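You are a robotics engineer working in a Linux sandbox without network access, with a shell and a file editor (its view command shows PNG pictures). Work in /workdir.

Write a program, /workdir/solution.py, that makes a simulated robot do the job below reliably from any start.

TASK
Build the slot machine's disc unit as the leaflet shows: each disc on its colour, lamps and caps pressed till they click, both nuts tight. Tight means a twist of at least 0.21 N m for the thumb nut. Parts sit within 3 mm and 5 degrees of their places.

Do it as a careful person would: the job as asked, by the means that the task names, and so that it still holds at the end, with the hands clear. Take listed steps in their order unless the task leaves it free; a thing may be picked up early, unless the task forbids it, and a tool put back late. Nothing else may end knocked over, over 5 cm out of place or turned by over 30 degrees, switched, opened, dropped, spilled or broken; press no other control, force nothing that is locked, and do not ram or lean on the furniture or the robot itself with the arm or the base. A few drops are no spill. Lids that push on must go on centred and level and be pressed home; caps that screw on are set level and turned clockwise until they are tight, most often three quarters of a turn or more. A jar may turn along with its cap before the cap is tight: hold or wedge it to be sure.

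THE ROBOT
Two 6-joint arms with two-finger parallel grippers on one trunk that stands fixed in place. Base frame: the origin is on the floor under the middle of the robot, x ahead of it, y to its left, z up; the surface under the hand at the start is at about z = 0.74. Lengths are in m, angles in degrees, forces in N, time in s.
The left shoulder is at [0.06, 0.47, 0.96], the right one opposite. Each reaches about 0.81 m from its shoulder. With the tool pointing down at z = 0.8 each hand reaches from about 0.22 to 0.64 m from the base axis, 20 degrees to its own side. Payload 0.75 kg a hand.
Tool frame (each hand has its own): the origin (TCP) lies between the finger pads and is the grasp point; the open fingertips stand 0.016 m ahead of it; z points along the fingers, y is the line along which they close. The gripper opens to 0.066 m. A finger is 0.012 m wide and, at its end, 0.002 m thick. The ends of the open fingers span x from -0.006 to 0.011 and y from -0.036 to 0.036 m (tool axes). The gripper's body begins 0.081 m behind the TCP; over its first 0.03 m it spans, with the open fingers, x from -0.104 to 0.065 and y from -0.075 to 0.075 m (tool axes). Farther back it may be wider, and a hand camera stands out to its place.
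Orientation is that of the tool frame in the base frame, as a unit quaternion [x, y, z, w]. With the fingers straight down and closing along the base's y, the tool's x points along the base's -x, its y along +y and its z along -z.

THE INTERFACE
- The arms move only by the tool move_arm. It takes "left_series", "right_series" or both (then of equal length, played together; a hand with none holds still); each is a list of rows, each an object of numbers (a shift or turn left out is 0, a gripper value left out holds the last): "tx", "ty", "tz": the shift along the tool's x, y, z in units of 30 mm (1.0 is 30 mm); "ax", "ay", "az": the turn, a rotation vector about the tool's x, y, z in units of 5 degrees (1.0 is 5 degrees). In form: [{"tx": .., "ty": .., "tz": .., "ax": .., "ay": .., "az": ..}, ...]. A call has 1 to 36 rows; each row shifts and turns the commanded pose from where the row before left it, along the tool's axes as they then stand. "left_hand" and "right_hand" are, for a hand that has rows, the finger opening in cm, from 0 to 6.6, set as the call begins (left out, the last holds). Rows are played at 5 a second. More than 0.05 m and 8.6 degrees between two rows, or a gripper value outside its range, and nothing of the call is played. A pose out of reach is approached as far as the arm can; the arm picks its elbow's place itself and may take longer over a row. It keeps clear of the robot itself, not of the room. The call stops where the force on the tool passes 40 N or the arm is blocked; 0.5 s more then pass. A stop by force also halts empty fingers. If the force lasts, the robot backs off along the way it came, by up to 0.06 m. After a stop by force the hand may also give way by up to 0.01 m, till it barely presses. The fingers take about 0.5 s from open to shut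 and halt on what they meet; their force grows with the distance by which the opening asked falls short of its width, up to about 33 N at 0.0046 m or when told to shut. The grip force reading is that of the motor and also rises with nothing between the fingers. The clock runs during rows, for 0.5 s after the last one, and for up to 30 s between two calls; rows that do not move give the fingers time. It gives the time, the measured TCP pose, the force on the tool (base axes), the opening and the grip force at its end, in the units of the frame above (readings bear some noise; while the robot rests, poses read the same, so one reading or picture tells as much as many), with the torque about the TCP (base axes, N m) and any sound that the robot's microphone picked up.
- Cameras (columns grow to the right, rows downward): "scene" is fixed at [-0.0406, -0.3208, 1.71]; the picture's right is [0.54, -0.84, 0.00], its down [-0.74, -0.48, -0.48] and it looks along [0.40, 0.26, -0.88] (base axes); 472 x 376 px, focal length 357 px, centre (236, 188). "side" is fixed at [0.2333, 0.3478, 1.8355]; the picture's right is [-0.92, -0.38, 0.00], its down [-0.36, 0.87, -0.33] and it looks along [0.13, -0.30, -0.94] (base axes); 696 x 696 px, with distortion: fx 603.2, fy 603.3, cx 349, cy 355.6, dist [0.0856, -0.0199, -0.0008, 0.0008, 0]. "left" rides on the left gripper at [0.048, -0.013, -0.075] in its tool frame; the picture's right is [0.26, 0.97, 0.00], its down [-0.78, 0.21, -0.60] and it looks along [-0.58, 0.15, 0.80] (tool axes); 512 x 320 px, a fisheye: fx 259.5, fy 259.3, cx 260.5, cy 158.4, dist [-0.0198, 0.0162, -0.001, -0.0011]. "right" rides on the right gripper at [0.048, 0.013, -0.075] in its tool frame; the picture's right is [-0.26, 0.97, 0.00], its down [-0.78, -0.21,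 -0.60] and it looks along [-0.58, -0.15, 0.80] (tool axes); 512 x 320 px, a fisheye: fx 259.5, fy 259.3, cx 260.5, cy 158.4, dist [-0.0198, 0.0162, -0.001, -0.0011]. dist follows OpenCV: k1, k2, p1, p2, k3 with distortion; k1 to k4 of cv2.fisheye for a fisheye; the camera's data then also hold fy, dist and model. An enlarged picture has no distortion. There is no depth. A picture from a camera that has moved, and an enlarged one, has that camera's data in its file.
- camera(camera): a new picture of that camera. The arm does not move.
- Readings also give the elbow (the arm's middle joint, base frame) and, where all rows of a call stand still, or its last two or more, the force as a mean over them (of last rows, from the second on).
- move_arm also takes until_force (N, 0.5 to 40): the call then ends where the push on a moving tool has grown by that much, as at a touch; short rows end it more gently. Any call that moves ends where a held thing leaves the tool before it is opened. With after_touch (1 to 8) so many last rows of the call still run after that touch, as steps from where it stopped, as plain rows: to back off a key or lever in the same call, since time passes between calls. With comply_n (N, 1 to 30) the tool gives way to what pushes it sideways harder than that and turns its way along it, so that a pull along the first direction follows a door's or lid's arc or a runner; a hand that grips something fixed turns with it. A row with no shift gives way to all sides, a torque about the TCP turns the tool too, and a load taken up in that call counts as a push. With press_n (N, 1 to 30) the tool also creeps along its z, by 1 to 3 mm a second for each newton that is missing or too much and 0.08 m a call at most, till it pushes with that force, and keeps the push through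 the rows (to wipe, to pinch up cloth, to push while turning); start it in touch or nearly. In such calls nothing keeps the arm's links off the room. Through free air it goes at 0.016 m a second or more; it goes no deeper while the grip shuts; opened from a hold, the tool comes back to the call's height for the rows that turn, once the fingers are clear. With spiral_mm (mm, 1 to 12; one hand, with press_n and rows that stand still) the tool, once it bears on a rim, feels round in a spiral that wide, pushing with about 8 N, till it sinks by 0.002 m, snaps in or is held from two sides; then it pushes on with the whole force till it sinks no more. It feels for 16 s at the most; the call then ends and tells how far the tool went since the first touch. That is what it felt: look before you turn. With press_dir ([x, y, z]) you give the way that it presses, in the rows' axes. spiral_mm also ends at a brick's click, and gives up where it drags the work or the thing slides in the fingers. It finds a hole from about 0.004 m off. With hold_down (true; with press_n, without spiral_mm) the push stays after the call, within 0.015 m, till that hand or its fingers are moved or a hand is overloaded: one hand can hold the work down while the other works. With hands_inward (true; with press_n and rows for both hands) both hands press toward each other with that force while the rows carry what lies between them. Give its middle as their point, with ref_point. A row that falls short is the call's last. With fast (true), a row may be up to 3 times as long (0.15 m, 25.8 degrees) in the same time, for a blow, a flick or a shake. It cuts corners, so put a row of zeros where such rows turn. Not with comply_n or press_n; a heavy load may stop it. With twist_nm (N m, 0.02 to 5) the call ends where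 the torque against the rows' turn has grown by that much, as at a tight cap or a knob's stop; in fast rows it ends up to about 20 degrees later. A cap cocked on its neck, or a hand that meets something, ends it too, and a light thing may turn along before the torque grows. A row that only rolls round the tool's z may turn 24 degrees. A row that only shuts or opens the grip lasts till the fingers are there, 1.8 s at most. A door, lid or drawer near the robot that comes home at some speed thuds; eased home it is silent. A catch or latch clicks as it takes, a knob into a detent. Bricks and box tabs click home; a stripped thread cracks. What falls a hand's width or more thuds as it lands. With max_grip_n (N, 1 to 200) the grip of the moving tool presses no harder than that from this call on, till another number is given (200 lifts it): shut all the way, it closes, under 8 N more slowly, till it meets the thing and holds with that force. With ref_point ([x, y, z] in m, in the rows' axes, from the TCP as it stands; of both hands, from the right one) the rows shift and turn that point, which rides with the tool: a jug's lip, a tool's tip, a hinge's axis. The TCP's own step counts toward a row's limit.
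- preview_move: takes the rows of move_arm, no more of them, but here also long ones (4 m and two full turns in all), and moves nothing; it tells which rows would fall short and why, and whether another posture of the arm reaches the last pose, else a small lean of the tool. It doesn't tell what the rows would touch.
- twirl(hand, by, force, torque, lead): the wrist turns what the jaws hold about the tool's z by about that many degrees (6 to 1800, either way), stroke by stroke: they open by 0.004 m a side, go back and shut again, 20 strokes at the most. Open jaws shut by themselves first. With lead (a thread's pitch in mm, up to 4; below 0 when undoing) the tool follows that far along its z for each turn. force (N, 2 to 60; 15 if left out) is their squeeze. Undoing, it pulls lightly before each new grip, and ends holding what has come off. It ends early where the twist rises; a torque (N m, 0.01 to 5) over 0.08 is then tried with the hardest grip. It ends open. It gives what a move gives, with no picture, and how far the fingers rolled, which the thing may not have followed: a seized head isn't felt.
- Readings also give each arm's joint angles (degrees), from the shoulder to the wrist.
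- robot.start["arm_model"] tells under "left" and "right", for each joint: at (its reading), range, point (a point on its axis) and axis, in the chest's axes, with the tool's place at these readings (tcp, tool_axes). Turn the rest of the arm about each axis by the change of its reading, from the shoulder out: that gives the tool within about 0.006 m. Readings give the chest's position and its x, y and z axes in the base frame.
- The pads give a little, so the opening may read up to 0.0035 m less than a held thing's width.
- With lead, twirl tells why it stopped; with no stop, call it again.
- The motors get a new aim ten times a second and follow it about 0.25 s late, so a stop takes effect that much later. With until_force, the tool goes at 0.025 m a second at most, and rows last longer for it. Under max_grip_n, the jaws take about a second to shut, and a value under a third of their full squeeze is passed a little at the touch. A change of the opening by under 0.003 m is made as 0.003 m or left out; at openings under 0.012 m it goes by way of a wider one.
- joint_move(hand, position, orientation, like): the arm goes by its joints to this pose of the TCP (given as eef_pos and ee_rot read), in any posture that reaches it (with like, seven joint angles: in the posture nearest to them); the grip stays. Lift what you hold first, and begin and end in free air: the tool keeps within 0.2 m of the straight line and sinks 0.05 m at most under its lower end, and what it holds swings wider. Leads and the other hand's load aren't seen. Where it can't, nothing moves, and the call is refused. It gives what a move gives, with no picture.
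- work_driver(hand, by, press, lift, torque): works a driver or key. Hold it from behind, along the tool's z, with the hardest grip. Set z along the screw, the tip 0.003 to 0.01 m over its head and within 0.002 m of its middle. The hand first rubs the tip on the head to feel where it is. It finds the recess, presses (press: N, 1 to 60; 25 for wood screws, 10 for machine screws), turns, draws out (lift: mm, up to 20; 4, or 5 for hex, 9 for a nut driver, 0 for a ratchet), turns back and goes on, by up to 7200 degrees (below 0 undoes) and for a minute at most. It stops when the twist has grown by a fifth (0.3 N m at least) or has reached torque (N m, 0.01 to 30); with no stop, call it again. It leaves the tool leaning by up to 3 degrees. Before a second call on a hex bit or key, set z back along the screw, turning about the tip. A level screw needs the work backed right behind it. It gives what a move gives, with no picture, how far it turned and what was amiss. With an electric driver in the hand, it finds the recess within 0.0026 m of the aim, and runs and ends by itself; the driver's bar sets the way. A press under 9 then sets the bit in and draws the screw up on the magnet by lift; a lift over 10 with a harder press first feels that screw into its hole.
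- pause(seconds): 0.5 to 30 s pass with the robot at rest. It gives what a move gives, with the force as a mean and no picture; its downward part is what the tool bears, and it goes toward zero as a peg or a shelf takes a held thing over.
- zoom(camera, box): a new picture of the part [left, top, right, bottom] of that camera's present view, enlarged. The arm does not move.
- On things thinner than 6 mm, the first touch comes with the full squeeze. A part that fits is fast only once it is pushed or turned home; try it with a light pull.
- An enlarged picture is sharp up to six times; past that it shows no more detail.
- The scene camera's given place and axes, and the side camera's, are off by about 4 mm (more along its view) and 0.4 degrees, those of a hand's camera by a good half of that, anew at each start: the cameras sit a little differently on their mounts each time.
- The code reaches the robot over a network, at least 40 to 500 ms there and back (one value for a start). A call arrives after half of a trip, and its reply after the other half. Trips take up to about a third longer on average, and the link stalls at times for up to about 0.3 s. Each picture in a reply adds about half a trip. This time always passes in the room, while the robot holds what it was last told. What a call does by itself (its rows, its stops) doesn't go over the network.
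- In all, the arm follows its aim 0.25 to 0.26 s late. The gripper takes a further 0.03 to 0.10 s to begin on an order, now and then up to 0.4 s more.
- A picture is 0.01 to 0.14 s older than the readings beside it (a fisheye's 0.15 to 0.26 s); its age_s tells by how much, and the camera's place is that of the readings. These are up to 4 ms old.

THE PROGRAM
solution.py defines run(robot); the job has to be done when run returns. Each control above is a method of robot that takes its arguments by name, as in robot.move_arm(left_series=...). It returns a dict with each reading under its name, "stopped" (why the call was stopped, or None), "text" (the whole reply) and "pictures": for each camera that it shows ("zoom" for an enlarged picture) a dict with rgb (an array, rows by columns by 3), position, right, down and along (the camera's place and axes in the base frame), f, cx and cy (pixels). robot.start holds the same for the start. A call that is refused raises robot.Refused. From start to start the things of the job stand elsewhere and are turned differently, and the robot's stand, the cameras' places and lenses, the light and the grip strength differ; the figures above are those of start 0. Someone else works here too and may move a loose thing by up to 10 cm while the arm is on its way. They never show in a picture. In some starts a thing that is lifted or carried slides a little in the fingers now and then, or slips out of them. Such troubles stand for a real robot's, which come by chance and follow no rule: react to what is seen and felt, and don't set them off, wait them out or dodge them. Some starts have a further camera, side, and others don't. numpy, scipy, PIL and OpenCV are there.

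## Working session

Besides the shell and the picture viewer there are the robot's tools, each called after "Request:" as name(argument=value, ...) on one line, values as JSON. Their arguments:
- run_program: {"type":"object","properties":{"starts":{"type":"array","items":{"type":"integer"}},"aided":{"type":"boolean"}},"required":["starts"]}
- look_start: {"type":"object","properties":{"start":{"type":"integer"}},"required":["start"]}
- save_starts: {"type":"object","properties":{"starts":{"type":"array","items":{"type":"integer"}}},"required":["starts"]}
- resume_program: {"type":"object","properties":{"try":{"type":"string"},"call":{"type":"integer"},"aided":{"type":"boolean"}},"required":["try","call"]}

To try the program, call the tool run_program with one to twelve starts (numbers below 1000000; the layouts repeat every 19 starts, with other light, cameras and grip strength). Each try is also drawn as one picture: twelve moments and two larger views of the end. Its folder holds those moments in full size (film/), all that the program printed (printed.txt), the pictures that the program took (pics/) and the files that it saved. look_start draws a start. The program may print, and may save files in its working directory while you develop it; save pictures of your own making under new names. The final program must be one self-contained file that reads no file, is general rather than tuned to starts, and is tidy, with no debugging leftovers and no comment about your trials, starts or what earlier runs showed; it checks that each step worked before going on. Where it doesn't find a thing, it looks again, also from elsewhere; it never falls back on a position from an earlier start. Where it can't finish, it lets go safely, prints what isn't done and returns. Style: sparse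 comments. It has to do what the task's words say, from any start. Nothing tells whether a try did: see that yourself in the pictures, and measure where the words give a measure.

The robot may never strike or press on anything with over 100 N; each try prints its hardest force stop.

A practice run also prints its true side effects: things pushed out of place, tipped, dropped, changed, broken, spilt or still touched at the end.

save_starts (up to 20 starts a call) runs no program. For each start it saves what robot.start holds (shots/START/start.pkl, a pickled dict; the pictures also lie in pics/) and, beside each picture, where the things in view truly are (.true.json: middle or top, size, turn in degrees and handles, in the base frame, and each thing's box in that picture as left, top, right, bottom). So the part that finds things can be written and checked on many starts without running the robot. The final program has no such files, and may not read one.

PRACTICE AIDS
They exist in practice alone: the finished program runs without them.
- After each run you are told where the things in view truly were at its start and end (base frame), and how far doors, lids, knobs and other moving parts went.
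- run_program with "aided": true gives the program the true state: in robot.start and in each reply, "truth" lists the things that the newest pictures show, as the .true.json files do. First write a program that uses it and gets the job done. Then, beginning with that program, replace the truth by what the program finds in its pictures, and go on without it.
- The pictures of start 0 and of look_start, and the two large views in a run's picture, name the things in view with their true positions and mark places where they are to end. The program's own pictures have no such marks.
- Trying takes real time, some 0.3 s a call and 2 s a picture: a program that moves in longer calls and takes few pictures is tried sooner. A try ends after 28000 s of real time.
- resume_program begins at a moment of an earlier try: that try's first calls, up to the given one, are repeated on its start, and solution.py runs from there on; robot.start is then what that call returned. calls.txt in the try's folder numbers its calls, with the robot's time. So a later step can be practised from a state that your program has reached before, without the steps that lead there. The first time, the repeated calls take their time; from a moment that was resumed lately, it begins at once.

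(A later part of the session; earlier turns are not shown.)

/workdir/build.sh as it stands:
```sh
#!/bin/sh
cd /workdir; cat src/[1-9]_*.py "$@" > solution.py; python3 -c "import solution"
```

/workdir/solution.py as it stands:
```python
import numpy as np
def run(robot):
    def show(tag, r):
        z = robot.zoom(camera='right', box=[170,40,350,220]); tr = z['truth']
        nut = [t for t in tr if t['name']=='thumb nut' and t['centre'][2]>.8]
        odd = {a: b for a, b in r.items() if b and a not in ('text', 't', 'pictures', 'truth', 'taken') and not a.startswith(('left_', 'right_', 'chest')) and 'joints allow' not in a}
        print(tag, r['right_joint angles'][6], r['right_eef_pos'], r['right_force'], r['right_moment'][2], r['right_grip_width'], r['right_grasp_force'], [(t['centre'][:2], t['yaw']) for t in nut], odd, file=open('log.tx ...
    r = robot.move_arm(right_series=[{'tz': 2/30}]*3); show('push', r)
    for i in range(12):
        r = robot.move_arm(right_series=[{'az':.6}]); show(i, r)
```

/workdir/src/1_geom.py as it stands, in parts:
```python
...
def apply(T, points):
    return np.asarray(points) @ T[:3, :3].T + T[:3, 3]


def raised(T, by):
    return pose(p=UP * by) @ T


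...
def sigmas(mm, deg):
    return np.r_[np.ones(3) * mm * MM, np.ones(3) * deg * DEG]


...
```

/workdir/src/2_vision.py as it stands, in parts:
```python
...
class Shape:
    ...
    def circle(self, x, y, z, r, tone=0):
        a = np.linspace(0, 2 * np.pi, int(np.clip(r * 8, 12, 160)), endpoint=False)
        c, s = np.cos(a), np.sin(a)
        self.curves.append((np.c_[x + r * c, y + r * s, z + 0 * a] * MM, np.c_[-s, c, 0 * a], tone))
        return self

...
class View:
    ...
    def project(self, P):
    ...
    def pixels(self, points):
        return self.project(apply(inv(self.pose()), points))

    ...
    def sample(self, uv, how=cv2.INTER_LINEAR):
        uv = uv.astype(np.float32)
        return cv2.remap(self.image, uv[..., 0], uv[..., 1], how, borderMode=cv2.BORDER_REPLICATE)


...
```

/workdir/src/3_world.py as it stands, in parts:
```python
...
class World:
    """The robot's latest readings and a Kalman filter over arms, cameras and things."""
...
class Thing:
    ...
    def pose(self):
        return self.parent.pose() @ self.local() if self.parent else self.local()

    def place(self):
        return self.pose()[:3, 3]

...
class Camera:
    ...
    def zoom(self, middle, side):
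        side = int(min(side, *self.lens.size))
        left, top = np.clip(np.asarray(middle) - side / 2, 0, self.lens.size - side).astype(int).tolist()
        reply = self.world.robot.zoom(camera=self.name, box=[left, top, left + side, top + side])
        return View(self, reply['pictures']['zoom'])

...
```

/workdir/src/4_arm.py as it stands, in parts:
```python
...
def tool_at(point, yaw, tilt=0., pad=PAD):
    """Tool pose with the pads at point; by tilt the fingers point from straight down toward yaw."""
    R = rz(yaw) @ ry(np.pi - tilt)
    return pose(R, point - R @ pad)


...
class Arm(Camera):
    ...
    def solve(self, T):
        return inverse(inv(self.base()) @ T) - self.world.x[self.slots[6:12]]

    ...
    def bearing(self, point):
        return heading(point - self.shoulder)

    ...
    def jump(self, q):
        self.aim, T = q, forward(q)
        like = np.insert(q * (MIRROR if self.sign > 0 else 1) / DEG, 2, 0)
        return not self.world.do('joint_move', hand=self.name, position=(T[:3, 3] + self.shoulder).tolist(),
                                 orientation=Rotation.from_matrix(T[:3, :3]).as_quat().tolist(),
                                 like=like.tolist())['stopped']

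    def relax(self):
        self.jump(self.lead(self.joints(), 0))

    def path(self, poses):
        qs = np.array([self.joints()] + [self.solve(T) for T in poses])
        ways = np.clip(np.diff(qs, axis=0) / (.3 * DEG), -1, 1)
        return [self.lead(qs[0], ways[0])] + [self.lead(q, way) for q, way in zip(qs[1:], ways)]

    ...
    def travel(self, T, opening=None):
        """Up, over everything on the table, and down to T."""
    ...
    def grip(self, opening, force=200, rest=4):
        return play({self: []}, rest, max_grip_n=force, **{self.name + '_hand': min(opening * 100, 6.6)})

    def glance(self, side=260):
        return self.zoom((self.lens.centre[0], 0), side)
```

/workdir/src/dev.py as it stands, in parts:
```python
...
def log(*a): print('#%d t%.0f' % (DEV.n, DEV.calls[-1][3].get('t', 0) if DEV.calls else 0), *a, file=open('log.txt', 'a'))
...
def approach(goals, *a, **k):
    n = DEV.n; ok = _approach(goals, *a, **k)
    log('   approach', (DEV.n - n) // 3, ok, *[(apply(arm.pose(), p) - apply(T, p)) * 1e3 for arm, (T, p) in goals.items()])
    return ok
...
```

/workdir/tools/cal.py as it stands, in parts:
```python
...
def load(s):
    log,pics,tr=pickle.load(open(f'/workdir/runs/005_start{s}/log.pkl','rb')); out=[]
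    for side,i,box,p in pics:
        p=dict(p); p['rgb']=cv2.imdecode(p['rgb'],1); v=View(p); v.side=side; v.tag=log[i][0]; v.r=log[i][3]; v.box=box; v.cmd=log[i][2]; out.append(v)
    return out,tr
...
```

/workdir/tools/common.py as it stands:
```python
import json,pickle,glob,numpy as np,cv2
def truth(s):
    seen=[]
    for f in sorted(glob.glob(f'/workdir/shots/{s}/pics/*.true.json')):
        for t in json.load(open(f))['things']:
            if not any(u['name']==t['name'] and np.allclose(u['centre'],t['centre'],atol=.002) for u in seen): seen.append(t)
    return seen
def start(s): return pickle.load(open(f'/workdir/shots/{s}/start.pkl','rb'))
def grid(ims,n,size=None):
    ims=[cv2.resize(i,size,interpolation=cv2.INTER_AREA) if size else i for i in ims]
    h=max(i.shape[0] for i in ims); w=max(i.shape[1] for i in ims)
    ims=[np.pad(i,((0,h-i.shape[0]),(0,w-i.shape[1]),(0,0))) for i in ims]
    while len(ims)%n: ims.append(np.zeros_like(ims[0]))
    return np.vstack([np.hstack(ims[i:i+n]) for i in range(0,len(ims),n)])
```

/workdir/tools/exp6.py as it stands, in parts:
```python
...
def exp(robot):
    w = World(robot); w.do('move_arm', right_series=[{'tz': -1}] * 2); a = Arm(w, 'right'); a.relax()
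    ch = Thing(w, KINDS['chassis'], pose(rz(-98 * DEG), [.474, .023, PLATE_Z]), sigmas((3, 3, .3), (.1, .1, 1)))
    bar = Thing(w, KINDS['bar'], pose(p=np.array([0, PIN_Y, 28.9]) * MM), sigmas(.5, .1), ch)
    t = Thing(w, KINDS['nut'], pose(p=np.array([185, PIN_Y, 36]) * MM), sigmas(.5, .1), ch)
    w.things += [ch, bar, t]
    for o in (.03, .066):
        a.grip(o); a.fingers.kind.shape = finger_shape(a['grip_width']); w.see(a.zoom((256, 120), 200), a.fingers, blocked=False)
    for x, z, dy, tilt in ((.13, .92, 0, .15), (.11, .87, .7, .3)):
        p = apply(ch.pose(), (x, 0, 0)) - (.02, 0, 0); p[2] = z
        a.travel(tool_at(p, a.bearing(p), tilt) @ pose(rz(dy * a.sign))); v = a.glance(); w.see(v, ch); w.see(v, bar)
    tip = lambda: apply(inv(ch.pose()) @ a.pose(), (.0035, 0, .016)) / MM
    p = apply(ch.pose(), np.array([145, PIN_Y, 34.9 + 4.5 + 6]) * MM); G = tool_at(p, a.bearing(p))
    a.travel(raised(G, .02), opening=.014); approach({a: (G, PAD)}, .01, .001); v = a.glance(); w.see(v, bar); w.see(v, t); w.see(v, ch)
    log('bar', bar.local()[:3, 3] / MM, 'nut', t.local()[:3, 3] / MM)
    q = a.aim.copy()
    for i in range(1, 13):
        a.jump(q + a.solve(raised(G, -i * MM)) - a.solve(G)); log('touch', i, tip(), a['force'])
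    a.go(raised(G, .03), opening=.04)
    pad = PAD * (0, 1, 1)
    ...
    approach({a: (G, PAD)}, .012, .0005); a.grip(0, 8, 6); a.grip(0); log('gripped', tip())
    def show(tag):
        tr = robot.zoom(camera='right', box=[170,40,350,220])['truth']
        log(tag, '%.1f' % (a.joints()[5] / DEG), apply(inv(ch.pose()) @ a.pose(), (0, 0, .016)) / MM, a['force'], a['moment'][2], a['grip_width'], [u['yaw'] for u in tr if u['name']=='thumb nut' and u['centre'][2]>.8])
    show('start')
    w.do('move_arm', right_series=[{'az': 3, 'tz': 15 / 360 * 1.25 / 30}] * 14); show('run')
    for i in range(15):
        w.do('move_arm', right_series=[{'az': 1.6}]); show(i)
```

```bash
cd /workdir && for r in 010_start9 010_start4 010_start17 010_start12; do head -8 runs/$r/log.txt | cut -c1-100; echo; done; python3 - <<'EOF'
import re
s=open('/workdir/tools/exp6.py').read()
i=s.index("    tip = lambda"); 
s=s[:i].replace("w.do('move_arm', right_series=[{'tz': -1}] * 2)","w.do('move_arm', right_series=[{}] * 4 + [{'tz': -1}] * 2, right_hand=4)").replace("PIN_Y, 36]","PIN_Y, 35]")+'''
    def show(tag):
        tr = robot.zoom(camera='right', box=[170,40,350,220])['truth']
        log(tag, apply(inv(a.pose()) @ t.pose(), (0, 0, 0)) / MM, a['force'], [u['yaw'] for u in tr if u['name']=='thumb nut' and u['centre'][2]>.8])
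    for x, hold, step in ((3.5, 12, 4), (3.5, 12, 4), (3.5, 7.5, 4), (3.5, 7.5, 4), (1.5, 7.5, 4), (3.5, 7.5, 8), (3.5, 7.5, 24), (3.5, 7.5, 24)):
        pad = np.array([x, 0, 11.5]) * MM
        G = lambda: tool_at(t.place() + UP * hold * MM, a.bearing(t.place()) + 20 * DEG, 0, pad)
        a.travel(raised(G(), .012), opening=.04); v = a.glance(); w.see(v, ch, sigmas((1, 1, 0), (0, 0, .2))); w.see(v, t, sigmas((.5, .5, 0), 0))
        approach({a: (G(), PAD)}, .012, .0006); a.grip(0, 8, 6); a.grip(0); a.relax(); show('start %s %s %s' % (x, hold, step)); ms = []
        for i in range(32 // step):
            w.do('move_arm', right_series=[{'az': step / 5}], ref_point=pad.tolist(), fast=step > 8); ms.append(int(100 * a['moment'][2]))
        show(ms); a.grip(.04); a.relax()
    a.go(raised(a.pose(), .05))
'''
open('/workdir/tools/exp7.py','w').write(s)
EOF
./build.sh src/dev.py tools/exp7.py
```

```text
#6 t7    fit 6 fingers 1.00 n103 s1.4 [ 3.  -1.9 -1.5  0.1 -0.2 -0.1]
#8 t10    fit 8 fingers 1.00 n81 s1.8 [-0.2  0.3  0.3 -0.   0.  -0. ]
#10 t14    fit 10 chassis 0.92 n443 s2.1 [10.4  0.8 10.2 -1.3 -4.1  3.1]
#12 t18    fit 12 chassis 0.96 n771 s2.3 [ 1.2  0.2  0.1 -0.   0.  -0.1]
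#15 t24    fit 15 fingers 0.97 n99 s1.5 [ 2.7 -2.3  0.   0.  -0.1  0.1]
#17 t26    fit 17 fingers 0.99 n83 s1.7 [-0.1 -0.1  0.4  0.   0.1 -0.1]
#19 t31    fit 19 chassis 0.96 n508 s1.7 [-1.9 10.4  2.1  1.   1.2 -3.2]
#21 t34    fit 21 chassis 0.96 n802 s1.5 [ 0.2  0.5  0.1 -0.1  0.  -0.1]

#6 t5    fit 6 fingers 1.00 n101 s2.5 [-3.2  1.   6.3  0.2 -0.1 -0.4]
#8 t7    fit 8 fingers 0.96 n88 s0.8 [ 0.1  0.   0.  -0.   0.   0.1]
#10 t11    fit 10 chassis 0.94 n490 s0.6 [ 1.8  3.5  1.3  1.1 -0.1 -0.2]
#12 t14    fit 12 chassis 0.95 n731 s0.9 [ 0.5 -0.1 -0.1 -0.1 -0.  -0. ]
#15 t19    fit 15 fingers 0.95 n95 s1.8 [-3.9 -0.7  3.7 -0.  -0.3 -0. ]
#17 t21    fit 17 fingers 1.00 n91 s1.8 [ 0.1 -0.2 -0.  -0.  -0.  -0.2]
#19 t24    fit 19 chassis 0.97 n504 s1.8 [ 2.6 11.4 -3.   1.8 -1.2 -2.2]
#21 t27    fit 21 chassis 0.97 n785 s1.8 [-0.4 -0.1 -0.4 -0.1 -0.1  0.1]

#6 t5    fit 6 fingers 1.00 n100 s2.1 [ 0.9  0.9  1.5  0.3 -0.  -0.4]
#8 t7    fit 8 fingers 1.00 n85 s2.0 [-0.1  0.1  0.5  0.1  0.   0.1]
#10 t11    fit 10 chassis 0.92 n489 s1.3 [-3.2  1.5  0.6 -1.9 -0.9  3.3]
#12 t14    fit 12 chassis 0.94 n710 s3.0 [-0.2 -0.7 -1.3 -0.1  0.1 -0.1]
#15 t19    fit 15 fingers 0.98 n101 s1.8 [-0.1 -0.  -4.6 -0.1 -0.1  0.3]
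#17 t21    fit 17 fingers 0.96 n77 s1.9 [-0.1 -0.1  0.4 -0.   0.  -0.1]
#19 t25    fit 19 chassis 0.97 n516 s1.4 [-6.1 -4.5  4.  -0.2  1.8  0.4]
#21 t28    fit 21 chassis 0.96 n812 s2.1 [ 0.6  0.1 -0.7 -0.1 -0.  -0. ]

#6 t6    fit 6 fingers 1.00 n101 s0.8 [-0.2 -0.3  1.6  0.1  0.  -0.1]
#8 t8    fit 8 fingers 0.90 n78 s2.7 [-0.2 -0.   0.6  0.1  0.   0.2]
#10 t12    fit 10 chassis 0.95 n491 s1.1 [-2.3  0.6 -4.1  1.6  1.4 -3. ]
#12 t15    fit 12 chassis 0.91 n769 s2.5 [-0.3 -0.5 -1.2 -0.2  0.1 -0. ]
#15 t21    fit 15 fingers 1.00 n100 s1.0 [ 0.  -0.6  1.8 -0.   0.   0.2]
#17 t23    fit 17 fingers 1.00 n87 s2.6 [-0.2 -0.1  0.7  0.   0.1 -0.1]
#19 t27    fit 19 chassis 0.94 n426 s2.1 [-4.5  2.3  6.3 -2.7  2.8 -4.3]
#21 t30    fit 21 chassis 0.96 n777 s3.0 [-1.  -1.4 -0.3 -0.4 -0.   0.1]
```

Request:
resume_program(try="016_start9", call=291, aided=true)

```text
start 9: the program ran to its end; ended at 721 s after 163 calls; force stops 0; side effects: none; picture: runs/018_start9/film.png
truly, at the start (base frame, m): disc chassis middle [0.474, 0.023, 0.781], turned -98.0 degrees; fruit disc middle [0.3, 0.458, 0.755], turned 107.0 degrees; fruit disc middle [0.374, 0.312, 0.755], turned 93.0 degrees; fruit disc middle [0.615, 0.343, 0.755], turned -134.0 degrees; window bar middle [0.298, 0.037, 0.757], turned -96.0 degrees; spacer middle [0.441, -0.281, 0.758], turned -93.0 degrees; spacer middle [0.435, -0.384, 0.758], turned -93.0 degrees; lamp middle [0.541, -0.286, 0.753], turned -93.0 degrees; hub cap middle [0.491, -0.283, 0.752], turned -93.0 degrees; lamp middle [0.538, -0.338, 0.753], turned -93.0 degrees; hub cap middle [0.488, -0.335, 0.752], turned -93.0 degrees; lamp middle [0.535, -0.39, 0.753], turned -93.0 degrees; hub cap middle [0.485,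 -0.387, 0.752], turned -93.0 degrees; thumb nut middle [0.391, -0.278, 0.751], turned -93.0 degrees; thumb nut middle [0.385, -0.381, 0.751], turned -93.0 degrees; wooden rest middle [0.298, 0.037, 0.747], turned -96.0 degrees
truly, at the end (base frame, m): disc chassis middle [0.474, 0.023, 0.781], turned -98.0 degrees; fruit disc middle [0.3, 0.458, 0.755], turned 107.0 degrees; fruit disc middle [0.374, 0.312, 0.755], turned 93.0 degrees; fruit disc middle [0.615, 0.343, 0.755], turned -134.0 degrees; window bar middle [0.444, 0.028, 0.804], turned -98.0 degrees; spacer middle [0.418, -0.156, 0.787], turned -85.0 degrees; lamp middle [0.541, -0.286, 0.753], turned -93.0 degrees; hub cap middle [0.491, -0.283, 0.752], turned -93.0 degrees; lamp middle [0.538, -0.338, 0.753], turned -93.0 degrees; hub cap middle [0.488, -0.335, 0.752], turned -93.0 degrees; lamp middle [0.535, -0.39, 0.753], turned -93.0 degrees; hub cap middle [0.485, -0.387, 0.752], turned -93.0 degrees; thumb nut middle [0.418, -0.156, 0.814], turned -126.0 degrees; thumb nut middle [0.385, -0.381, 0.751], turned -93.0 degrees; parts tray middle [0.463, -0.334, 0.746], turned -93.0 degrees; wooden rest middle [0.298, 0.037, 0.747], turned -96.0 degrees
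```

```bash
cd /workdir && grep -v "fit\|approach" runs/018_start9/log.txt | sed 's/[(),]//g' | cut -c1-160; head -4 runs/018_start9/log.txt
```

```text
#23 t532 start 3.5 12 4 [ 2.9 -0.  20.6] [-0.9 -0.7 -1.9] [-93.0]
#32 t542 [18 26 33 33 27 22 21 33] [ 2.9  0.3 20.6] [ 4.2  4.  -0.1] [-104.0]
#43 t559 start 3.5 12 4 [ 2.6 -0.1 22.4] [-1.3 -0.2 -1.1] [-104.0]
#52 t569 [41 44 41 38 36 28 25 23] [ 2.2  0.3 22.5] [-0.3 -0.9  1.1] [-110.0]
#63 t586 start 3.5 7.5 4 [ 2.9 -0.1 16.7] [-1.1 -0.9 -0.5] [-110.0]
#72 t596 [14 31 46 36 31 34 30 22] [ 3.3  0.3 16.6] [-1.1 -0.8  1.2] [-111.0]
#86 t616 start 3.5 7.5 4 [ 2.7  0.2 17.8] [-0.7 -0.6  1.6] [-111.0]
#95 t626 [8 27 40 39 37 25 28 18] [ 3.2  0.  17.6] [-1.  -0.3  0.6] [-112.0]
#106 t643 start 1.5 7.5 4 [ 0.2  0.1 16.3] [-2.9 -2.7 -2.3] [-112.0]
#115 t653 [5 24 38 49 43 37 35 14] [-4.  -0.1 16.2] [-5.1 -3.2  2.2] [-115.0]
#126 t670 start 3.5 7.5 8 [ 2.6  0.1 16.8] [-2.9 -3.5 -2. ] [-118.0]
#131 t675 [23 25 39 26] [ 1.3  0.4 16.7] [-3.1 -1.9 -0.2] [-118.0]
#145 t696 start 3.5 7.5 24 [ 3.   0.1 16.3] [-0.3 -0.3 -2.2] [-118.0]
#147 t697 [24] [ 4.   0.3 16.3] [ 2.9  2.1 -0.9] [-126.0]
#158 t714 start 3.5 7.5 24 [ 2.   0.1 16.6] [-0.9 -0.4 -0.2] [-126.0]
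#160 t716 [33] [ 2.9  0.1 16.6] [-0.1 -0.3 -1.1] [-126.0]
#5 t504    fit 5 fingers 0.94 n95 s1.8 [ 2.9 -2.2  0.3  0.  -0.1  0.3]
#7 t506    fit 7 fingers 1.00 n84 s2.2 [-0.2 -0.1  0.5  0.   0.  -0.1]
#9 t511    fit 9 chassis 0.97 n333 s1.5 [-4.9  8.6  2.1  1.   1.1 -2.8]
#9 t511    fit 9 bar 0.99 n137 s1.0 [-0.2  0.5  0.3  0.   0.   0. ]
```

```bash
cd /workdir && python3 - <<'EOF'
import pickle
for f,rs in (('018_start9',[(18,23),(58,63),(101,106)]),('010_start9',[(26,31),(240,244)])):
  c=pickle.load(open(f'runs/{f}/calls.pkl','rb'))
  for n,name,k,r in c:
    if any(a<=n<=b for a,b in rs): print(n,name,r['t'],r['right_eef_pos'],r['right_force'],r['right_grip_width'],{a:b for a,b in k.items() if a in ('max_grip_n','position')})
EOF
```

```text
18 joint_move 525.4 [0.4187, -0.1495, 0.8408] [0.4, 0.4, 1.1] 0.04 {'position': [0.4183952218218008, -0.1476947488188125, 0.8447995438458651]}
19 joint_move 526.5 [0.4183, -0.1496, 0.8289] [0.5, 0.8, 2.3] 0.04 {'position': [0.4184600361484654, -0.14769720993898205, 0.8328357795769938]}
20 move_arm 529.6 [0.4183, -0.1503, 0.8263] [0.6, -1.4, 1.7] 0.0276 {'max_grip_n': 8}
21 move_arm 531.4 [0.4183, -0.1503, 0.8263] [-0.8, -2.0, 0.7] 0.027 {'max_grip_n': 200}
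22 joint_move 532.5 [0.4183, -0.1504, 0.8264] [-0.9, -0.7, -1.9] 0.027 {'position': [0.42302096876306733, -0.14749941951576206, 0.8385582258174085]}
58 joint_move 578.7 [0.4195, -0.1496, 0.8372] [1.6, -0.1, 2.1] 0.0398 {'position': [0.4186611171748507, -0.1476671954685816, 0.8402026644066438]}
59 joint_move 579.9 [0.4191, -0.15, 0.8249] [1.5, 0.6, 2.2] 0.0398 {'position': [0.4187357369354209, -0.14767654721416723, 0.828220034867496]}
60 move_arm 583.0 [0.4184, -0.1505, 0.8225] [0.1, -1.0, 2.3] 0.0273 {'max_grip_n': 8}
61 move_arm 584.7 [0.4184, -0.1505, 0.8225] [0.2, -1.2, 2.8] 0.0268 {'max_grip_n': 200}
62 joint_move 585.9 [0.4184, -0.1505, 0.8225] [-1.1, -0.9, -0.5] 0.0268 {'position': [0.42294486122437597, -0.14735318912549272, 0.8343185274778544]}
101 joint_move 635.7 [0.4181, -0.1514, 0.8368] [1.3, 1.3, 2.6] 0.0398 {'position': [0.41783453055768227, -0.1491074223011709, 0.8400450608788924]}
102 joint_move 636.8 [0.4173, -0.1515, 0.8243] [2.0, 1.2, 2.8] 0.0398 {'position': [0.41789777096716685, -0.14911187352769695, 0.828063214721461]}
103 move_arm 640.2 [0.4173, -0.1528, 0.8221] [-2.1, -4.1, 1.6] 0.0273 {'max_grip_n': 8}
104 move_arm 641.9 [0.4173, -0.1528, 0.8221] [0.8, -0.2, 2.2] 0.0268 {'max_grip_n': 200}
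105 joint_move 643.1 [0.4173, -0.1529, 0.8221] [-2.9, -2.7, -2.3] 0.0268 {'position': [0.4225450540837286, -0.14951740358582077, 0.8341198415521167]}
26 joint_move 45.1 [0.4385, -0.3819, 0.7914] [1.4, -0.6, 1.8] 0.0359 {'position': [0.43868908337022045, -0.3804343585445448, 0.7933222573021885]}
27 joint_move 46.2 [0.4381, -0.3819, 0.7743] [1.6, 0.2, 2.1] 0.0359 {'position': [0.4387981000919158, -0.380483626907567, 0.7763468508134594]}
29 move_arm 50.4 [0.4364, -0.3822, 0.7731] [-3.0, -0.3, 3.4] 0.0166 {'max_grip_n': 8}
30 move_arm 52.2 [0.4364, -0.382, 0.7731] [0.9, -0.8, 5.1] 0.0161 {'max_grip_n': 200}
31 move_arm 55.7 [0.4186, -0.1514, 0.8663] [0.3, 0.8, 3.3] 0.0161 {}
240 joint_move 428.0 [0.4199, -0.1519, 0.8384] [0.9, 0.4, 1.5] 0.0382 {'position': [0.41915734042882585, -0.15042075135490685, 0.8410091484249851]}
241 joint_move 429.1 [0.4192, -0.1526, 0.8257] [1.0, 1.5, 2.8] 0.0382 {'position': [0.41925660174015467, -0.15044081843694174, 0.8290121940750143]}
242 move_arm 432.1 [0.4188, -0.153, 0.8232] [4.6, 2.8, 4.4] 0.027 {'max_grip_n': 8}
243 move_arm 433.8 [0.4187, -0.153, 0.8232] [0.4, -1.7, 2.6] 0.0268 {'max_grip_n': 15}
244 move_arm 439.5 [0.4182, -0.1499, 0.8225] [0.5, 0.8, 0.6] 0.0268 {'max_grip_n': 15}
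```

```bash
cd /workdir
python3 - <<'EOF'
import sys; sys.path.insert(0,'/workdir/tools')
from common import *
import collections
d=collections.defaultdict(list)
for s in range(19):
    for t in truth(s): d[t['name']].append(t['centre']+t['size']+[t['foot_top_z'][1]])
np.set_printoptions(precision=3,suppress=True,linewidth=200)
for k,v in d.items(): v=np.array(v); print(k,len(v),v.min(0),v.max(0)[:2])
for s in range(0,19,2):
    st=start(s); print(s,st['left_eef_pos'],st['right_eef_pos'],np.array(st['pictures']['scene']['position']),np.array(st['pictures']['side']['position']))
ims=[start(s)['pictures']['scene']['rgb'][...,::-1] for s in (0,3,6,8,12,15)]
cv2.imwrite('/tmp/a.png',grid(ims,3,(400,319)))
EOF
```

```text
disc chassis 19 [ 0.361 -0.095  0.781  0.4    0.13   0.083  0.823] [0.531 0.107]
fruit disc 57 [0.248 0.157 0.755 0.1   0.1   0.03  0.77 ] [0.73  0.575]
window bar 19 [ 0.22  -0.106  0.757  0.4    0.036  0.006  0.76 ] [0.365 0.173]
spacer 38 [ 0.246 -0.47   0.758  0.018  0.018  0.028  0.772] [ 0.538 -0.178]
lamp 57 [ 0.346 -0.492  0.753  0.015  0.015  0.018  0.762] [ 0.635 -0.186]
hub cap 57 [ 0.296 -0.481  0.752  0.017  0.017  0.016  0.76 ] [ 0.586 -0.182]
thumb nut 38 [ 0.196 -0.465  0.751  0.028  0.028  0.015  0.759] [ 0.498 -0.174]
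wooden rest 15 [ 0.22  -0.072  0.747  0.302  0.07   0.014  0.754] [0.365 0.173]
parts tray 4 [ 0.272 -0.413  0.746  0.19   0.235  0.012  0.752] [ 0.525 -0.298]
0 [0.3462, 0.0633, 0.9655] [0.3761, -0.3319, 1.0339] [-0.041 -0.321  1.71 ] [0.233 0.348 1.835]
2 [0.3455, 0.0695, 0.9652] [0.3631, -0.2066, 1.0179] [ 0.18  -0.477  1.731] [ 0.08  -0.849  1.109]
4 [0.348, 0.0512, 0.9643] [0.3449, -0.342, 1.0809] [-0.008 -0.679  1.988] [-0.062  0.648  1.988]
6 [0.2881, 0.0112, 1.035] [0.4298, -0.3441, 0.9921] [ 0.157 -0.613  1.702] [-0.172 -1.338  1.932]
8 [0.3468, 0.0601, 0.9653] [0.3815, -0.2891, 1.0856] [ 0.017 -0.318  1.679] [ 0.007 -0.86   2.276]
10 [0.2847, -0.0373, 0.9649] [0.3357, -0.384, 0.99] [ 0.688 -0.697  1.562] [-0.02  -0.865  1.196]
12 [0.3519, -0.0027, 0.9637] [0.3249, -0.3861, 1.0298] [ 0.592 -0.804  1.49 ] [-0.148 -0.333  1.729]
14 [0.2838, 0.057, 1.0623] [0.3415, -0.2411, 1.0653] [ 0.73  -0.67   1.425] [-0.099 -1.333  1.809]
16 [0.3367, 0.107, 1.0287] [0.3099, -0.1701, 1.0829] [ 0.736 -0.476  1.606] [-0.211  1.162  2.134]
18 [0.3465, 0.0618, 0.9649] [0.3613, -0.2093, 1.0185] [-0.29   1.028  1.63 ] [-0.29  -1.222  1.844]
```

View /tmp/a.png

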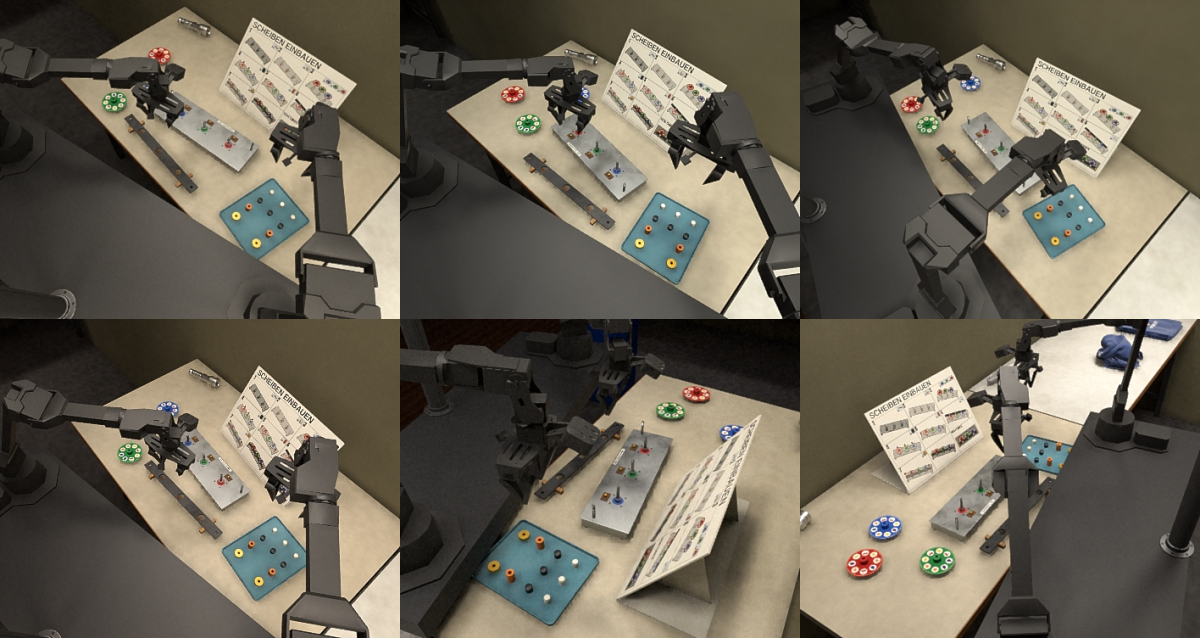

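```bash
cd /workdir && cat > tools/exp8.py <<'EOF'
def run(robot):
    w = World(robot); L, R = Arm(w, 'left'), Arm(w, 'right'); out = []
    home = lambda a: tool_at(np.array([.33, .42 * a.sign, 1.0]), -a.sign * .2)
    def keep(cam, r, key):
        p = dict(r['pictures'][key]); p['rgb'] = cv2.imencode('.png', p['rgb'])[1]; out.append((cam, key, p, r.get('truth')))
    for a in (L, R): a.jump(a.solve(home(a)))
    for a in (L, R):
        for x, y, z, tilt in ((.42, .38, .98, 0), (.24, .36, .98, -20), (.27, .08, .98, -15)):
            a.travel(tool_at(np.array([x, y * a.sign, z]), 0, tilt * DEG)); keep(a.name, robot.camera(camera=a.name), a.name)
        a.travel(home(a))
    c = Camera(w, 'scene')
    for x, y in product((.3, .56), (-.38, 0, .38)):
        p = apply(inv(c.eye()), (x, y, .75)); side = int(2 * c.lens.f[0] * np.arctan(.25 / norm(p))); m = c.lens.project(p)
        l, t = np.clip(m - side / 2, 0, c.lens.size - side).astype(int).tolist()
        keep('scene', robot.zoom(camera='scene', box=[l, t, l + side, t + side]), 'zoom')
    import pickle; pickle.dump((out, {k: v for k, v in robot.start.items()}), open('views.pkl', 'wb'))
    print(list(robot.start['pictures']))
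EOF
./build.sh tools/exp8.py
```

```text
(no output)
```

Request:
run_program(starts=[100,103,106,107,110,113], aided=true)

```text
start 100: the program ran to its end; ended at 37 s after 22 calls; force stops 0; side effects: none; picture: runs/019_start100/film.png
truly, at the start (base frame, m): disc chassis middle [0.414, 0.052, 0.781], turned -100.0 degrees; fruit disc middle [0.36, 0.477, 0.755], turned -115.0 degrees; fruit disc middle [0.459, 0.383, 0.755], turned -73.0 degrees; fruit disc middle [0.65, 0.367, 0.755], turned -138.0 degrees; window bar middle [0.258, 0.042, 0.757], turned -107.0 degrees; spacer middle [0.416, -0.246, 0.758], turned -89.0 degrees; spacer middle [0.418, -0.35, 0.758], turned -89.0 degrees; lamp middle [0.516, -0.244, 0.753], turned -89.0 degrees; hub cap middle [0.466, -0.245, 0.752], turned -89.0 degrees; lamp middle [0.517, -0.296, 0.753], turned -89.0 degrees; hub cap middle [0.467, -0.297, 0.752], turned -89.0 degrees; lamp middle [0.518, -0.348, 0.753], turned -89.0 degrees; hub cap middle [0.468, -0.349, 0.752], turned -89.0 degrees; thumb nut middle [0.366, -0.247, 0.751], turned -89.0 degrees; thumb nut middle [0.368, -0.351, 0.751], turned -89.0 degrees; wooden rest middle [0.258, 0.042, 0.747], turned -107.0 degrees
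truly, at the end (base frame, m): disc chassis middle [0.414, 0.052, 0.781], turned -100.0 degrees; fruit disc middle [0.36, 0.477, 0.755], turned -115.0 degrees; fruit disc middle [0.459, 0.383, 0.755], turned -73.0 degrees; fruit disc middle [0.65, 0.367, 0.755], turned -138.0 degrees; window bar middle [0.258, 0.042, 0.757], turned -107.0 degrees; spacer middle [0.416, -0.246, 0.758], turned -89.0 degrees; spacer middle [0.418, -0.35, 0.758], turned -89.0 degrees; lamp middle [0.516, -0.244, 0.753], turned -89.0 degrees; hub cap middle [0.466, -0.245, 0.752], turned -89.0 degrees; lamp middle [0.517, -0.296, 0.753], turned -89.0 degrees; hub cap middle [0.467, -0.297, 0.752], turned -89.0 degrees; lamp middle [0.518, -0.348, 0.753], turned -89.0 degrees; hub cap middle [0.468, -0.349, 0.752], turned -89.0 degrees; thumb nut middle [0.366, -0.247, 0.751], turned -89.0 degrees; thumb nut middle [0.368, -0.351, 0.751], turned -89.0 degrees; parts tray middle [0.442, -0.298, 0.746], turned -89.0 degrees
['scene', 'right', 'left', 'side']

start 103: the program ran to its end; ended at 28 s after 22 calls; force stops 0; side effects: none; picture: runs/019_start103/film.png
truly, at the start (base frame, m): disc chassis middle [0.531, 0.072, 0.781], turned 73.0 degrees; fruit disc middle [0.515, 0.448, 0.755], turned -95.0 degrees; fruit disc middle [0.391, 0.338, 0.755], turned -78.0 degrees; fruit disc middle [0.661, 0.381, 0.755], turned 119.0 degrees; window bar middle [0.365, 0.049, 0.757], turned -100.0 degrees; spacer middle [0.372, -0.248, 0.758], turned -109.0 degrees; spacer middle [0.338, -0.347, 0.758], turned -109.0 degrees; lamp middle [0.467, -0.281, 0.753], turned -109.0 degrees; hub cap middle [0.42, -0.265, 0.752], turned -109.0 degrees; lamp middle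 [0.45, -0.33, 0.753], turned -109.0 degrees; hub cap middle [0.403, -0.314, 0.752], turned -109.0 degrees; lamp middle [0.433, -0.379, 0.753], turned -109.0 degrees; hub cap middle [0.386, -0.363, 0.752], turned -109.0 degrees; thumb nut middle [0.325, -0.232, 0.751], turned -109.0 degrees; thumb nut middle [0.291, -0.33, 0.751], turned -109.0 degrees; wooden rest middle [0.365, 0.049, 0.747], turned -100.0 degrees
truly, at the end (base frame, m): disc chassis middle [0.531, 0.072, 0.781], turned 73.0 degrees; fruit disc middle [0.515, 0.448, 0.755], turned -95.0 degrees; fruit disc middle [0.391, 0.338, 0.755], turned -78.0 degrees; fruit disc middle [0.661, 0.381, 0.755], turned 119.0 degrees; window bar middle [0.365, 0.049, 0.757], turned -100.0 degrees; spacer middle [0.372, -0.248, 0.758], turned -109.0 degrees; spacer middle [0.338, -0.347, 0.758], turned -109.0 degrees; lamp middle [0.467, -0.281, 0.753], turned -109.0 degrees; hub cap middle [0.42, -0.265, 0.752], turned -109.0 degrees; lamp middle [0.45, -0.33, 0.753], turned -109.0 degrees; hub cap middle [0.403, -0.314, 0.752], turned -109.0 degrees; lamp middle [0.433, -0.379, 0.753], turned -109.0 degrees; hub cap middle [0.386, -0.363, 0.752], turned -109.0 degrees; thumb nut middle [0.325, -0.232, 0.751], turned -109.0 degrees; thumb nut middle [0.291, -0.33, 0.751], turned -109.0 degrees; parts tray middle [0.379, -0.306, 0.746], turned -109.0 degrees
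['scene', 'right', 'left', 'side']

start 106: the program ran to its end; ended at 33 s after 22 calls; force stops 0; side effects: none; picture: runs/019_start106/film.png
truly, at the start (base frame, m): disc chassis middle [0.498, 0.004, 0.781], turned -95.0 degrees; fruit disc middle [0.316, 0.47, 0.755], turned -97.0 degrees; fruit disc middle [0.285, 0.235, 0.755], turned -59.0 degrees; fruit disc middle [0.539, 0.34, 0.755], turned -20.0 degrees; window bar middle [0.284, -0.049, 0.757], turned -80.0 degrees; spacer middle [0.537, -0.298, 0.758], turned -101.0 degrees; spacer middle [0.517, -0.401, 0.758], turned -101.0 degrees; lamp middle [0.635, -0.317, 0.753], turned -101.0 degrees; hub cap middle [0.586, -0.308, 0.752], turned -101.0 degrees; lamp middle [0.625, -0.368, 0.753], turned -101.0 degrees; hub cap middle [0.576, -0.359, 0.752], turned -101.0 degrees; lamp middle [0.615, -0.419, 0.753], turned -101.0 degrees; hub cap middle [0.566, -0.41, 0.752], turned -101.0 degrees; thumb nut middle [0.487, -0.289, 0.751], turned -101.0 degrees; thumb nut middle [0.468, -0.391, 0.751], turned -101.0 degrees; wooden rest middle [0.284, -0.049, 0.747], turned -80.0 degrees
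truly, at the end (base frame, m): disc chassis middle [0.498, 0.004, 0.781], turned -95.0 degrees; fruit disc middle [0.316, 0.47, 0.755], turned -97.0 degrees; fruit disc middle [0.285, 0.235, 0.755], turned -59.0 degrees; fruit disc middle [0.539, 0.34, 0.755], turned -20.0 degrees; window bar middle [0.284, -0.049, 0.757], turned -80.0 degrees; spacer middle [0.537, -0.298, 0.758], turned -101.0 degrees; spacer middle [0.517, -0.401, 0.758], turned -101.0 degrees; lamp middle [0.635, -0.317, 0.753], turned -101.0 degrees; hub cap middle [0.586, -0.308, 0.752], turned -101.0 degrees; lamp middle [0.625, -0.368, 0.753], turned -101.0 degrees; hub cap middle [0.576, -0.359, 0.752], turned -101.0 degrees; lamp middle [0.615, -0.419, 0.753], turned -101.0 degrees; hub cap middle [0.566, -0.41, 0.752], turned -101.0 degrees; thumb nut middle [0.487, -0.289, 0.751], turned -101.0 degrees; thumb nut middle [0.468, -0.391, 0.751], turned -101.0 degrees; parts tray middle [0.551, -0.354, 0.746], turned -101.0 degrees
['scene', 'right', 'left', 'side']

start 107: the program ran to its end; ended at 27 s after 22 calls; force stops 0; side effects: none; picture: runs/019_start107/film.png
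truly, at the start (base frame, m): disc chassis middle [0.418, -0.034, 0.781], turned -94.0 degrees; fruit disc middle [0.524, 0.477, 0.755], turned 134.0 degrees; fruit disc middle [0.456, 0.339, 0.755], turned -5.0 degrees; fruit disc middle [0.679, 0.269, 0.755], turned -81.0 degrees; window bar middle [0.261, 0.011, 0.757], turned -106.0 degrees; spacer middle [0.275, -0.321, 0.758], turned -103.0 degrees; spacer middle [0.252, -0.422, 0.758], turned -103.0 degrees; lamp middle [0.373, -0.343, 0.753], turned -103.0 degrees; hub cap middle [0.324, -0.332, 0.752], turned -103.0 degrees; lamp middle [0.361, -0.394, 0.753], turned -103.0 degrees; hub cap middle [0.312, -0.383, 0.752], turned -103.0 degrees; lamp middle [0.349, -0.444, 0.753], turned -103.0 degrees; hub cap middle [0.301, -0.433, 0.752], turned -103.0 degrees; thumb nut middle [0.227, -0.309, 0.751], turned -103.0 degrees; thumb nut middle [0.203, -0.411, 0.751], turned -103.0 degrees; wooden rest middle [0.261, 0.011, 0.747], turned -106.0 degrees
truly, at the end (base frame, m): disc chassis middle [0.418, -0.034, 0.781], turned -94.0 degrees; fruit disc middle [0.524, 0.477, 0.755], turned 134.0 degrees; fruit disc middle [0.456, 0.339, 0.755], turned -5.0 degrees; fruit disc middle [0.679, 0.269, 0.755], turned -81.0 degrees; window bar middle [0.261, 0.011, 0.757], turned -106.0 degrees; spacer middle [0.275, -0.321, 0.758], turned -103.0 degrees; spacer middle [0.252, -0.422, 0.758], turned -103.0 degrees; lamp middle [0.373, -0.343, 0.753], turned -103.0 degrees; hub cap middle [0.324, -0.332, 0.752], turned -103.0 degrees; lamp middle [0.361, -0.394, 0.753], turned -103.0 degrees; hub cap middle [0.312, -0.383, 0.752], turned -103.0 degrees; lamp middle [0.349, -0.444, 0.753], turned -103.0 degrees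; hub cap middle [0.301, -0.433, 0.752], turned -103.0 degrees; thumb nut middle [0.227, -0.309, 0.751], turned -103.0 degrees; thumb nut middle [0.203, -0.411, 0.751], turned -103.0 degrees; parts tray middle [0.288, -0.377, 0.746], turned -103.0 degrees
['scene', 'right', 'left', 'side']

start 110: the program ran to its end; ended at 29 s after 22 calls; force stops 0; side effects: none; picture: runs/019_start110/film.png
truly, at the start (base frame, m): disc chassis middle [0.402, -0.066, 0.781], turned -98.0 degrees; fruit disc middle [0.587, 0.323, 0.755], turned 78.0 degrees; fruit disc middle [0.401, 0.237, 0.755], turned -71.0 degrees; fruit disc middle [0.612, 0.183, 0.755], turned 88.0 degrees; window bar middle [0.251, -0.039, 0.757], turned -102.0 degrees; spacer middle [0.249, -0.323, 0.758], turned -92.0 degrees; spacer middle [0.246, -0.427, 0.758], turned -92.0 degrees; lamp middle [0.349, -0.326, 0.753], turned -92.0 degrees; hub cap middle [0.299, -0.324, 0.752], turned -92.0 degrees; lamp middle [0.347, -0.378, 0.753], turned -92.0 degrees; hub cap middle [0.297, -0.376, 0.752], turned -92.0 degrees; lamp middle [0.346, -0.429, 0.753], turned -92.0 degrees; hub cap middle [0.296, -0.428, 0.752], turned -92.0 degrees; thumb nut middle [0.199, -0.321, 0.751], turned -92.0 degrees; thumb nut middle [0.196, -0.425, 0.751], turned -92.0 degrees; wooden rest middle [0.251, -0.039, 0.747], turned -102.0 degrees
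truly, at the end (base frame, m): disc chassis middle [0.402, -0.066, 0.781], turned -98.0 degrees; fruit disc middle [0.587, 0.323, 0.755], turned 78.0 degrees; fruit disc middle [0.401, 0.237, 0.755], turned -71.0 degrees; fruit disc middle [0.612, 0.183, 0.755], turned 88.0 degrees; window bar middle [0.251, -0.039, 0.757], turned -102.0 degrees; spacer middle [0.249, -0.323, 0.758], turned -92.0 degrees; spacer middle [0.246, -0.427, 0.758], turned -92.0 degrees; lamp middle [0.349, -0.326, 0.753], turned -92.0 degrees; hub cap middle [0.299, -0.324, 0.752], turned -92.0 degrees; lamp middle [0.347, -0.378, 0.753], turned -92.0 degrees; hub cap middle [0.297, -0.376, 0.752], turned -92.0 degrees; lamp middle [0.346, -0.429, 0.753], turned -92.0 degrees; hub cap middle [0.296, -0.428, 0.752], turned -92.0 degrees; thumb nut middle [0.199, -0.321, 0.751], turned -92.0 degrees; thumb nut middle [0.196, -0.425, 0.751], turned -92.0 degrees; parts tray middle [0.272, -0.375, 0.746], turned -92.0 degrees
['scene', 'right', 'left', 'side']

start 113: the program ran to its end; ended at 28 s after 22 calls; force stops 0; side effects: none; picture: runs/019_start113/film.png
truly, at the start (base frame, m): disc chassis middle [0.522, 0.049, 0.781], turned -108.0 degrees; fruit disc middle [0.494, 0.525, 0.755], turned -17.0 degrees; fruit disc middle [0.411, 0.373, 0.755], turned -71.0 degrees; fruit disc middle [0.578, 0.372, 0.755], turned -79.0 degrees; window bar middle [0.352, 0.076, 0.757], turned -100.0 degrees; spacer middle [0.344, -0.223, 0.758], turned -96.0 degrees; spacer middle [0.332, -0.327, 0.758], turned -96.0 degrees; lamp middle [0.443, -0.234, 0.753], turned -96.0 degrees; hub cap middle [0.393, -0.229, 0.752], turned -96.0 degrees; lamp middle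 [0.437, -0.286, 0.753], turned -96.0 degrees; hub cap middle [0.388, -0.281, 0.752], turned -96.0 degrees; lamp middle [0.432, -0.338, 0.753], turned -96.0 degrees; hub cap middle [0.382, -0.332, 0.752], turned -96.0 degrees; thumb nut middle [0.294, -0.218, 0.751], turned -96.0 degrees; thumb nut middle [0.283, -0.321, 0.751], turned -96.0 degrees; wooden rest middle [0.352, 0.076, 0.747], turned -100.0 degrees
truly, at the end (base frame, m): disc chassis middle [0.522, 0.049, 0.781], turned -108.0 degrees; fruit disc middle [0.494, 0.525, 0.755], turned -17.0 degrees; fruit disc middle [0.411, 0.373, 0.755], turned -71.0 degrees; fruit disc middle [0.578, 0.372, 0.755], turned -79.0 degrees; window bar middle [0.352, 0.076, 0.757], turned -100.0 degrees; spacer middle [0.344, -0.223, 0.758], turned -96.0 degrees; spacer middle [0.332, -0.327, 0.758], turned -96.0 degrees; lamp middle [0.443, -0.234, 0.753], turned -96.0 degrees; hub cap middle [0.393, -0.229, 0.752], turned -96.0 degrees; lamp middle [0.437, -0.286, 0.753], turned -96.0 degrees; hub cap middle [0.388, -0.281, 0.752], turned -96.0 degrees; lamp middle [0.432, -0.338, 0.753], turned -96.0 degrees; hub cap middle [0.382, -0.332, 0.752], turned -96.0 degrees; thumb nut middle [0.294, -0.218, 0.751], turned -96.0 degrees; thumb nut middle [0.283, -0.321, 0.751], turned -96.0 degrees; parts tray middle [0.363, -0.278, 0.746], turned -96.0 degrees
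['scene', 'right', 'left', 'side']
```

```bash
cd /workdir && cat > tools/surv.py <<'EOF'
import sys; sys.path[:0]=['/workdir/tools','/workdir']
from common import *
from solution import *
class Fake:
    def __init__(s, start): s.start = start
def load(run):
    out, st = pickle.load(open(f'/workdir/runs/{run}/views.pkl','rb'))
    w = World(Fake(st)); cams = {'left': Arm(w,'left'), 'right': Arm(w,'right'), 'scene': Camera(w,'scene')}
    vs = []
    for cam, key, p, tr in out:
        p = dict(p); p['rgb'] = cv2.imdecode(p['rgb'], 1); vs.append(View(cams[cam], p))
    return w, vs
EOF
python3 - <<'EOF'
import sys; sys.path.insert(0,'/workdir/tools')
from surv import *
w,vs=load('019_start110'); w2,v2=load('019_start103')
cv2.imwrite('/tmp/a.png',grid([v.rgb[...,::-1] for v in vs[:6]+v2[:3]],3,(448,280)))
EOF
```

```text
(no output)
```

View /tmp/a.png

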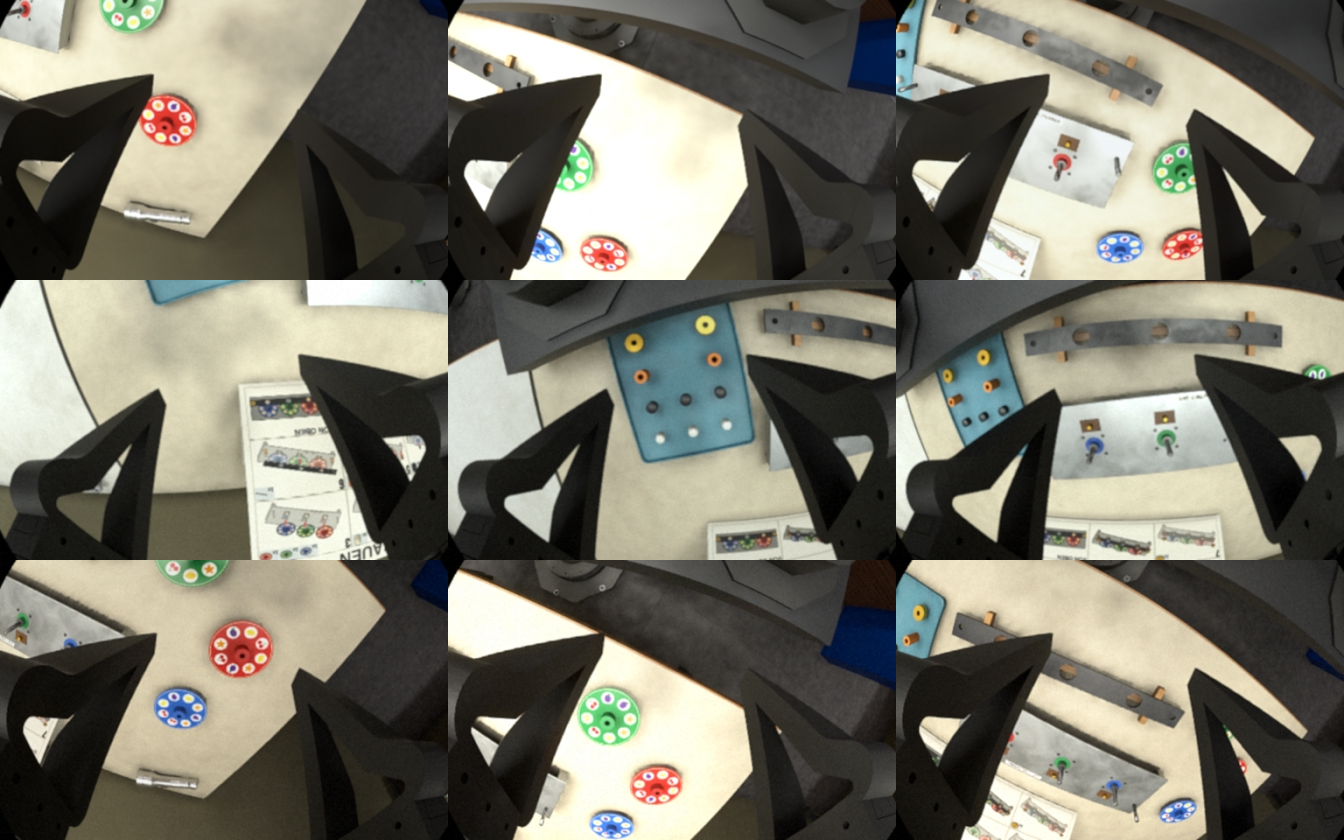

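```bash
cd /workdir && python3 - <<'EOF'
import sys; sys.path.insert(0,'/workdir/tools')
from surv import *
ims=[]
for s in (0,2,5,7,8,9,11,13,15,16,17,18):
    st=start(s); w=World(Fake(st))
    cams=[Camera(w,n) for n in ('scene','side')]
    c=min(cams,key=lambda c:c.lens.read[2,2])
    X,Y=np.meshgrid(np.arange(.9,.1,-.004),np.arange(.66,-.6,-.004),indexing='ij')
    im=c.lens.sample(c.lens.pixels(np.dstack([X,Y,X*0+.745])))[...,::-1].astype(np.uint8).copy()
    for t in truth(s):
        p=(int((.66-t['centre'][1])/.004),int((.9-t['centre'][0])/.004))
        if t['name']=='fruit disc': cv2.circle(im,p,12,(255,0,255),1)
        if t['name']=='disc chassis': cv2.polylines(im,[cv2.boxPoints((p,(100,32),-t['yaw']-90)).astype(int)],True,(255,0,255))
    cv2.putText(im,str(s),(3,15),0,.5,(0,255,255)); ims.append(im)
cv2.imwrite('/tmp/a.png',grid(ims,4))
EOF
```

```text
(no output)
```

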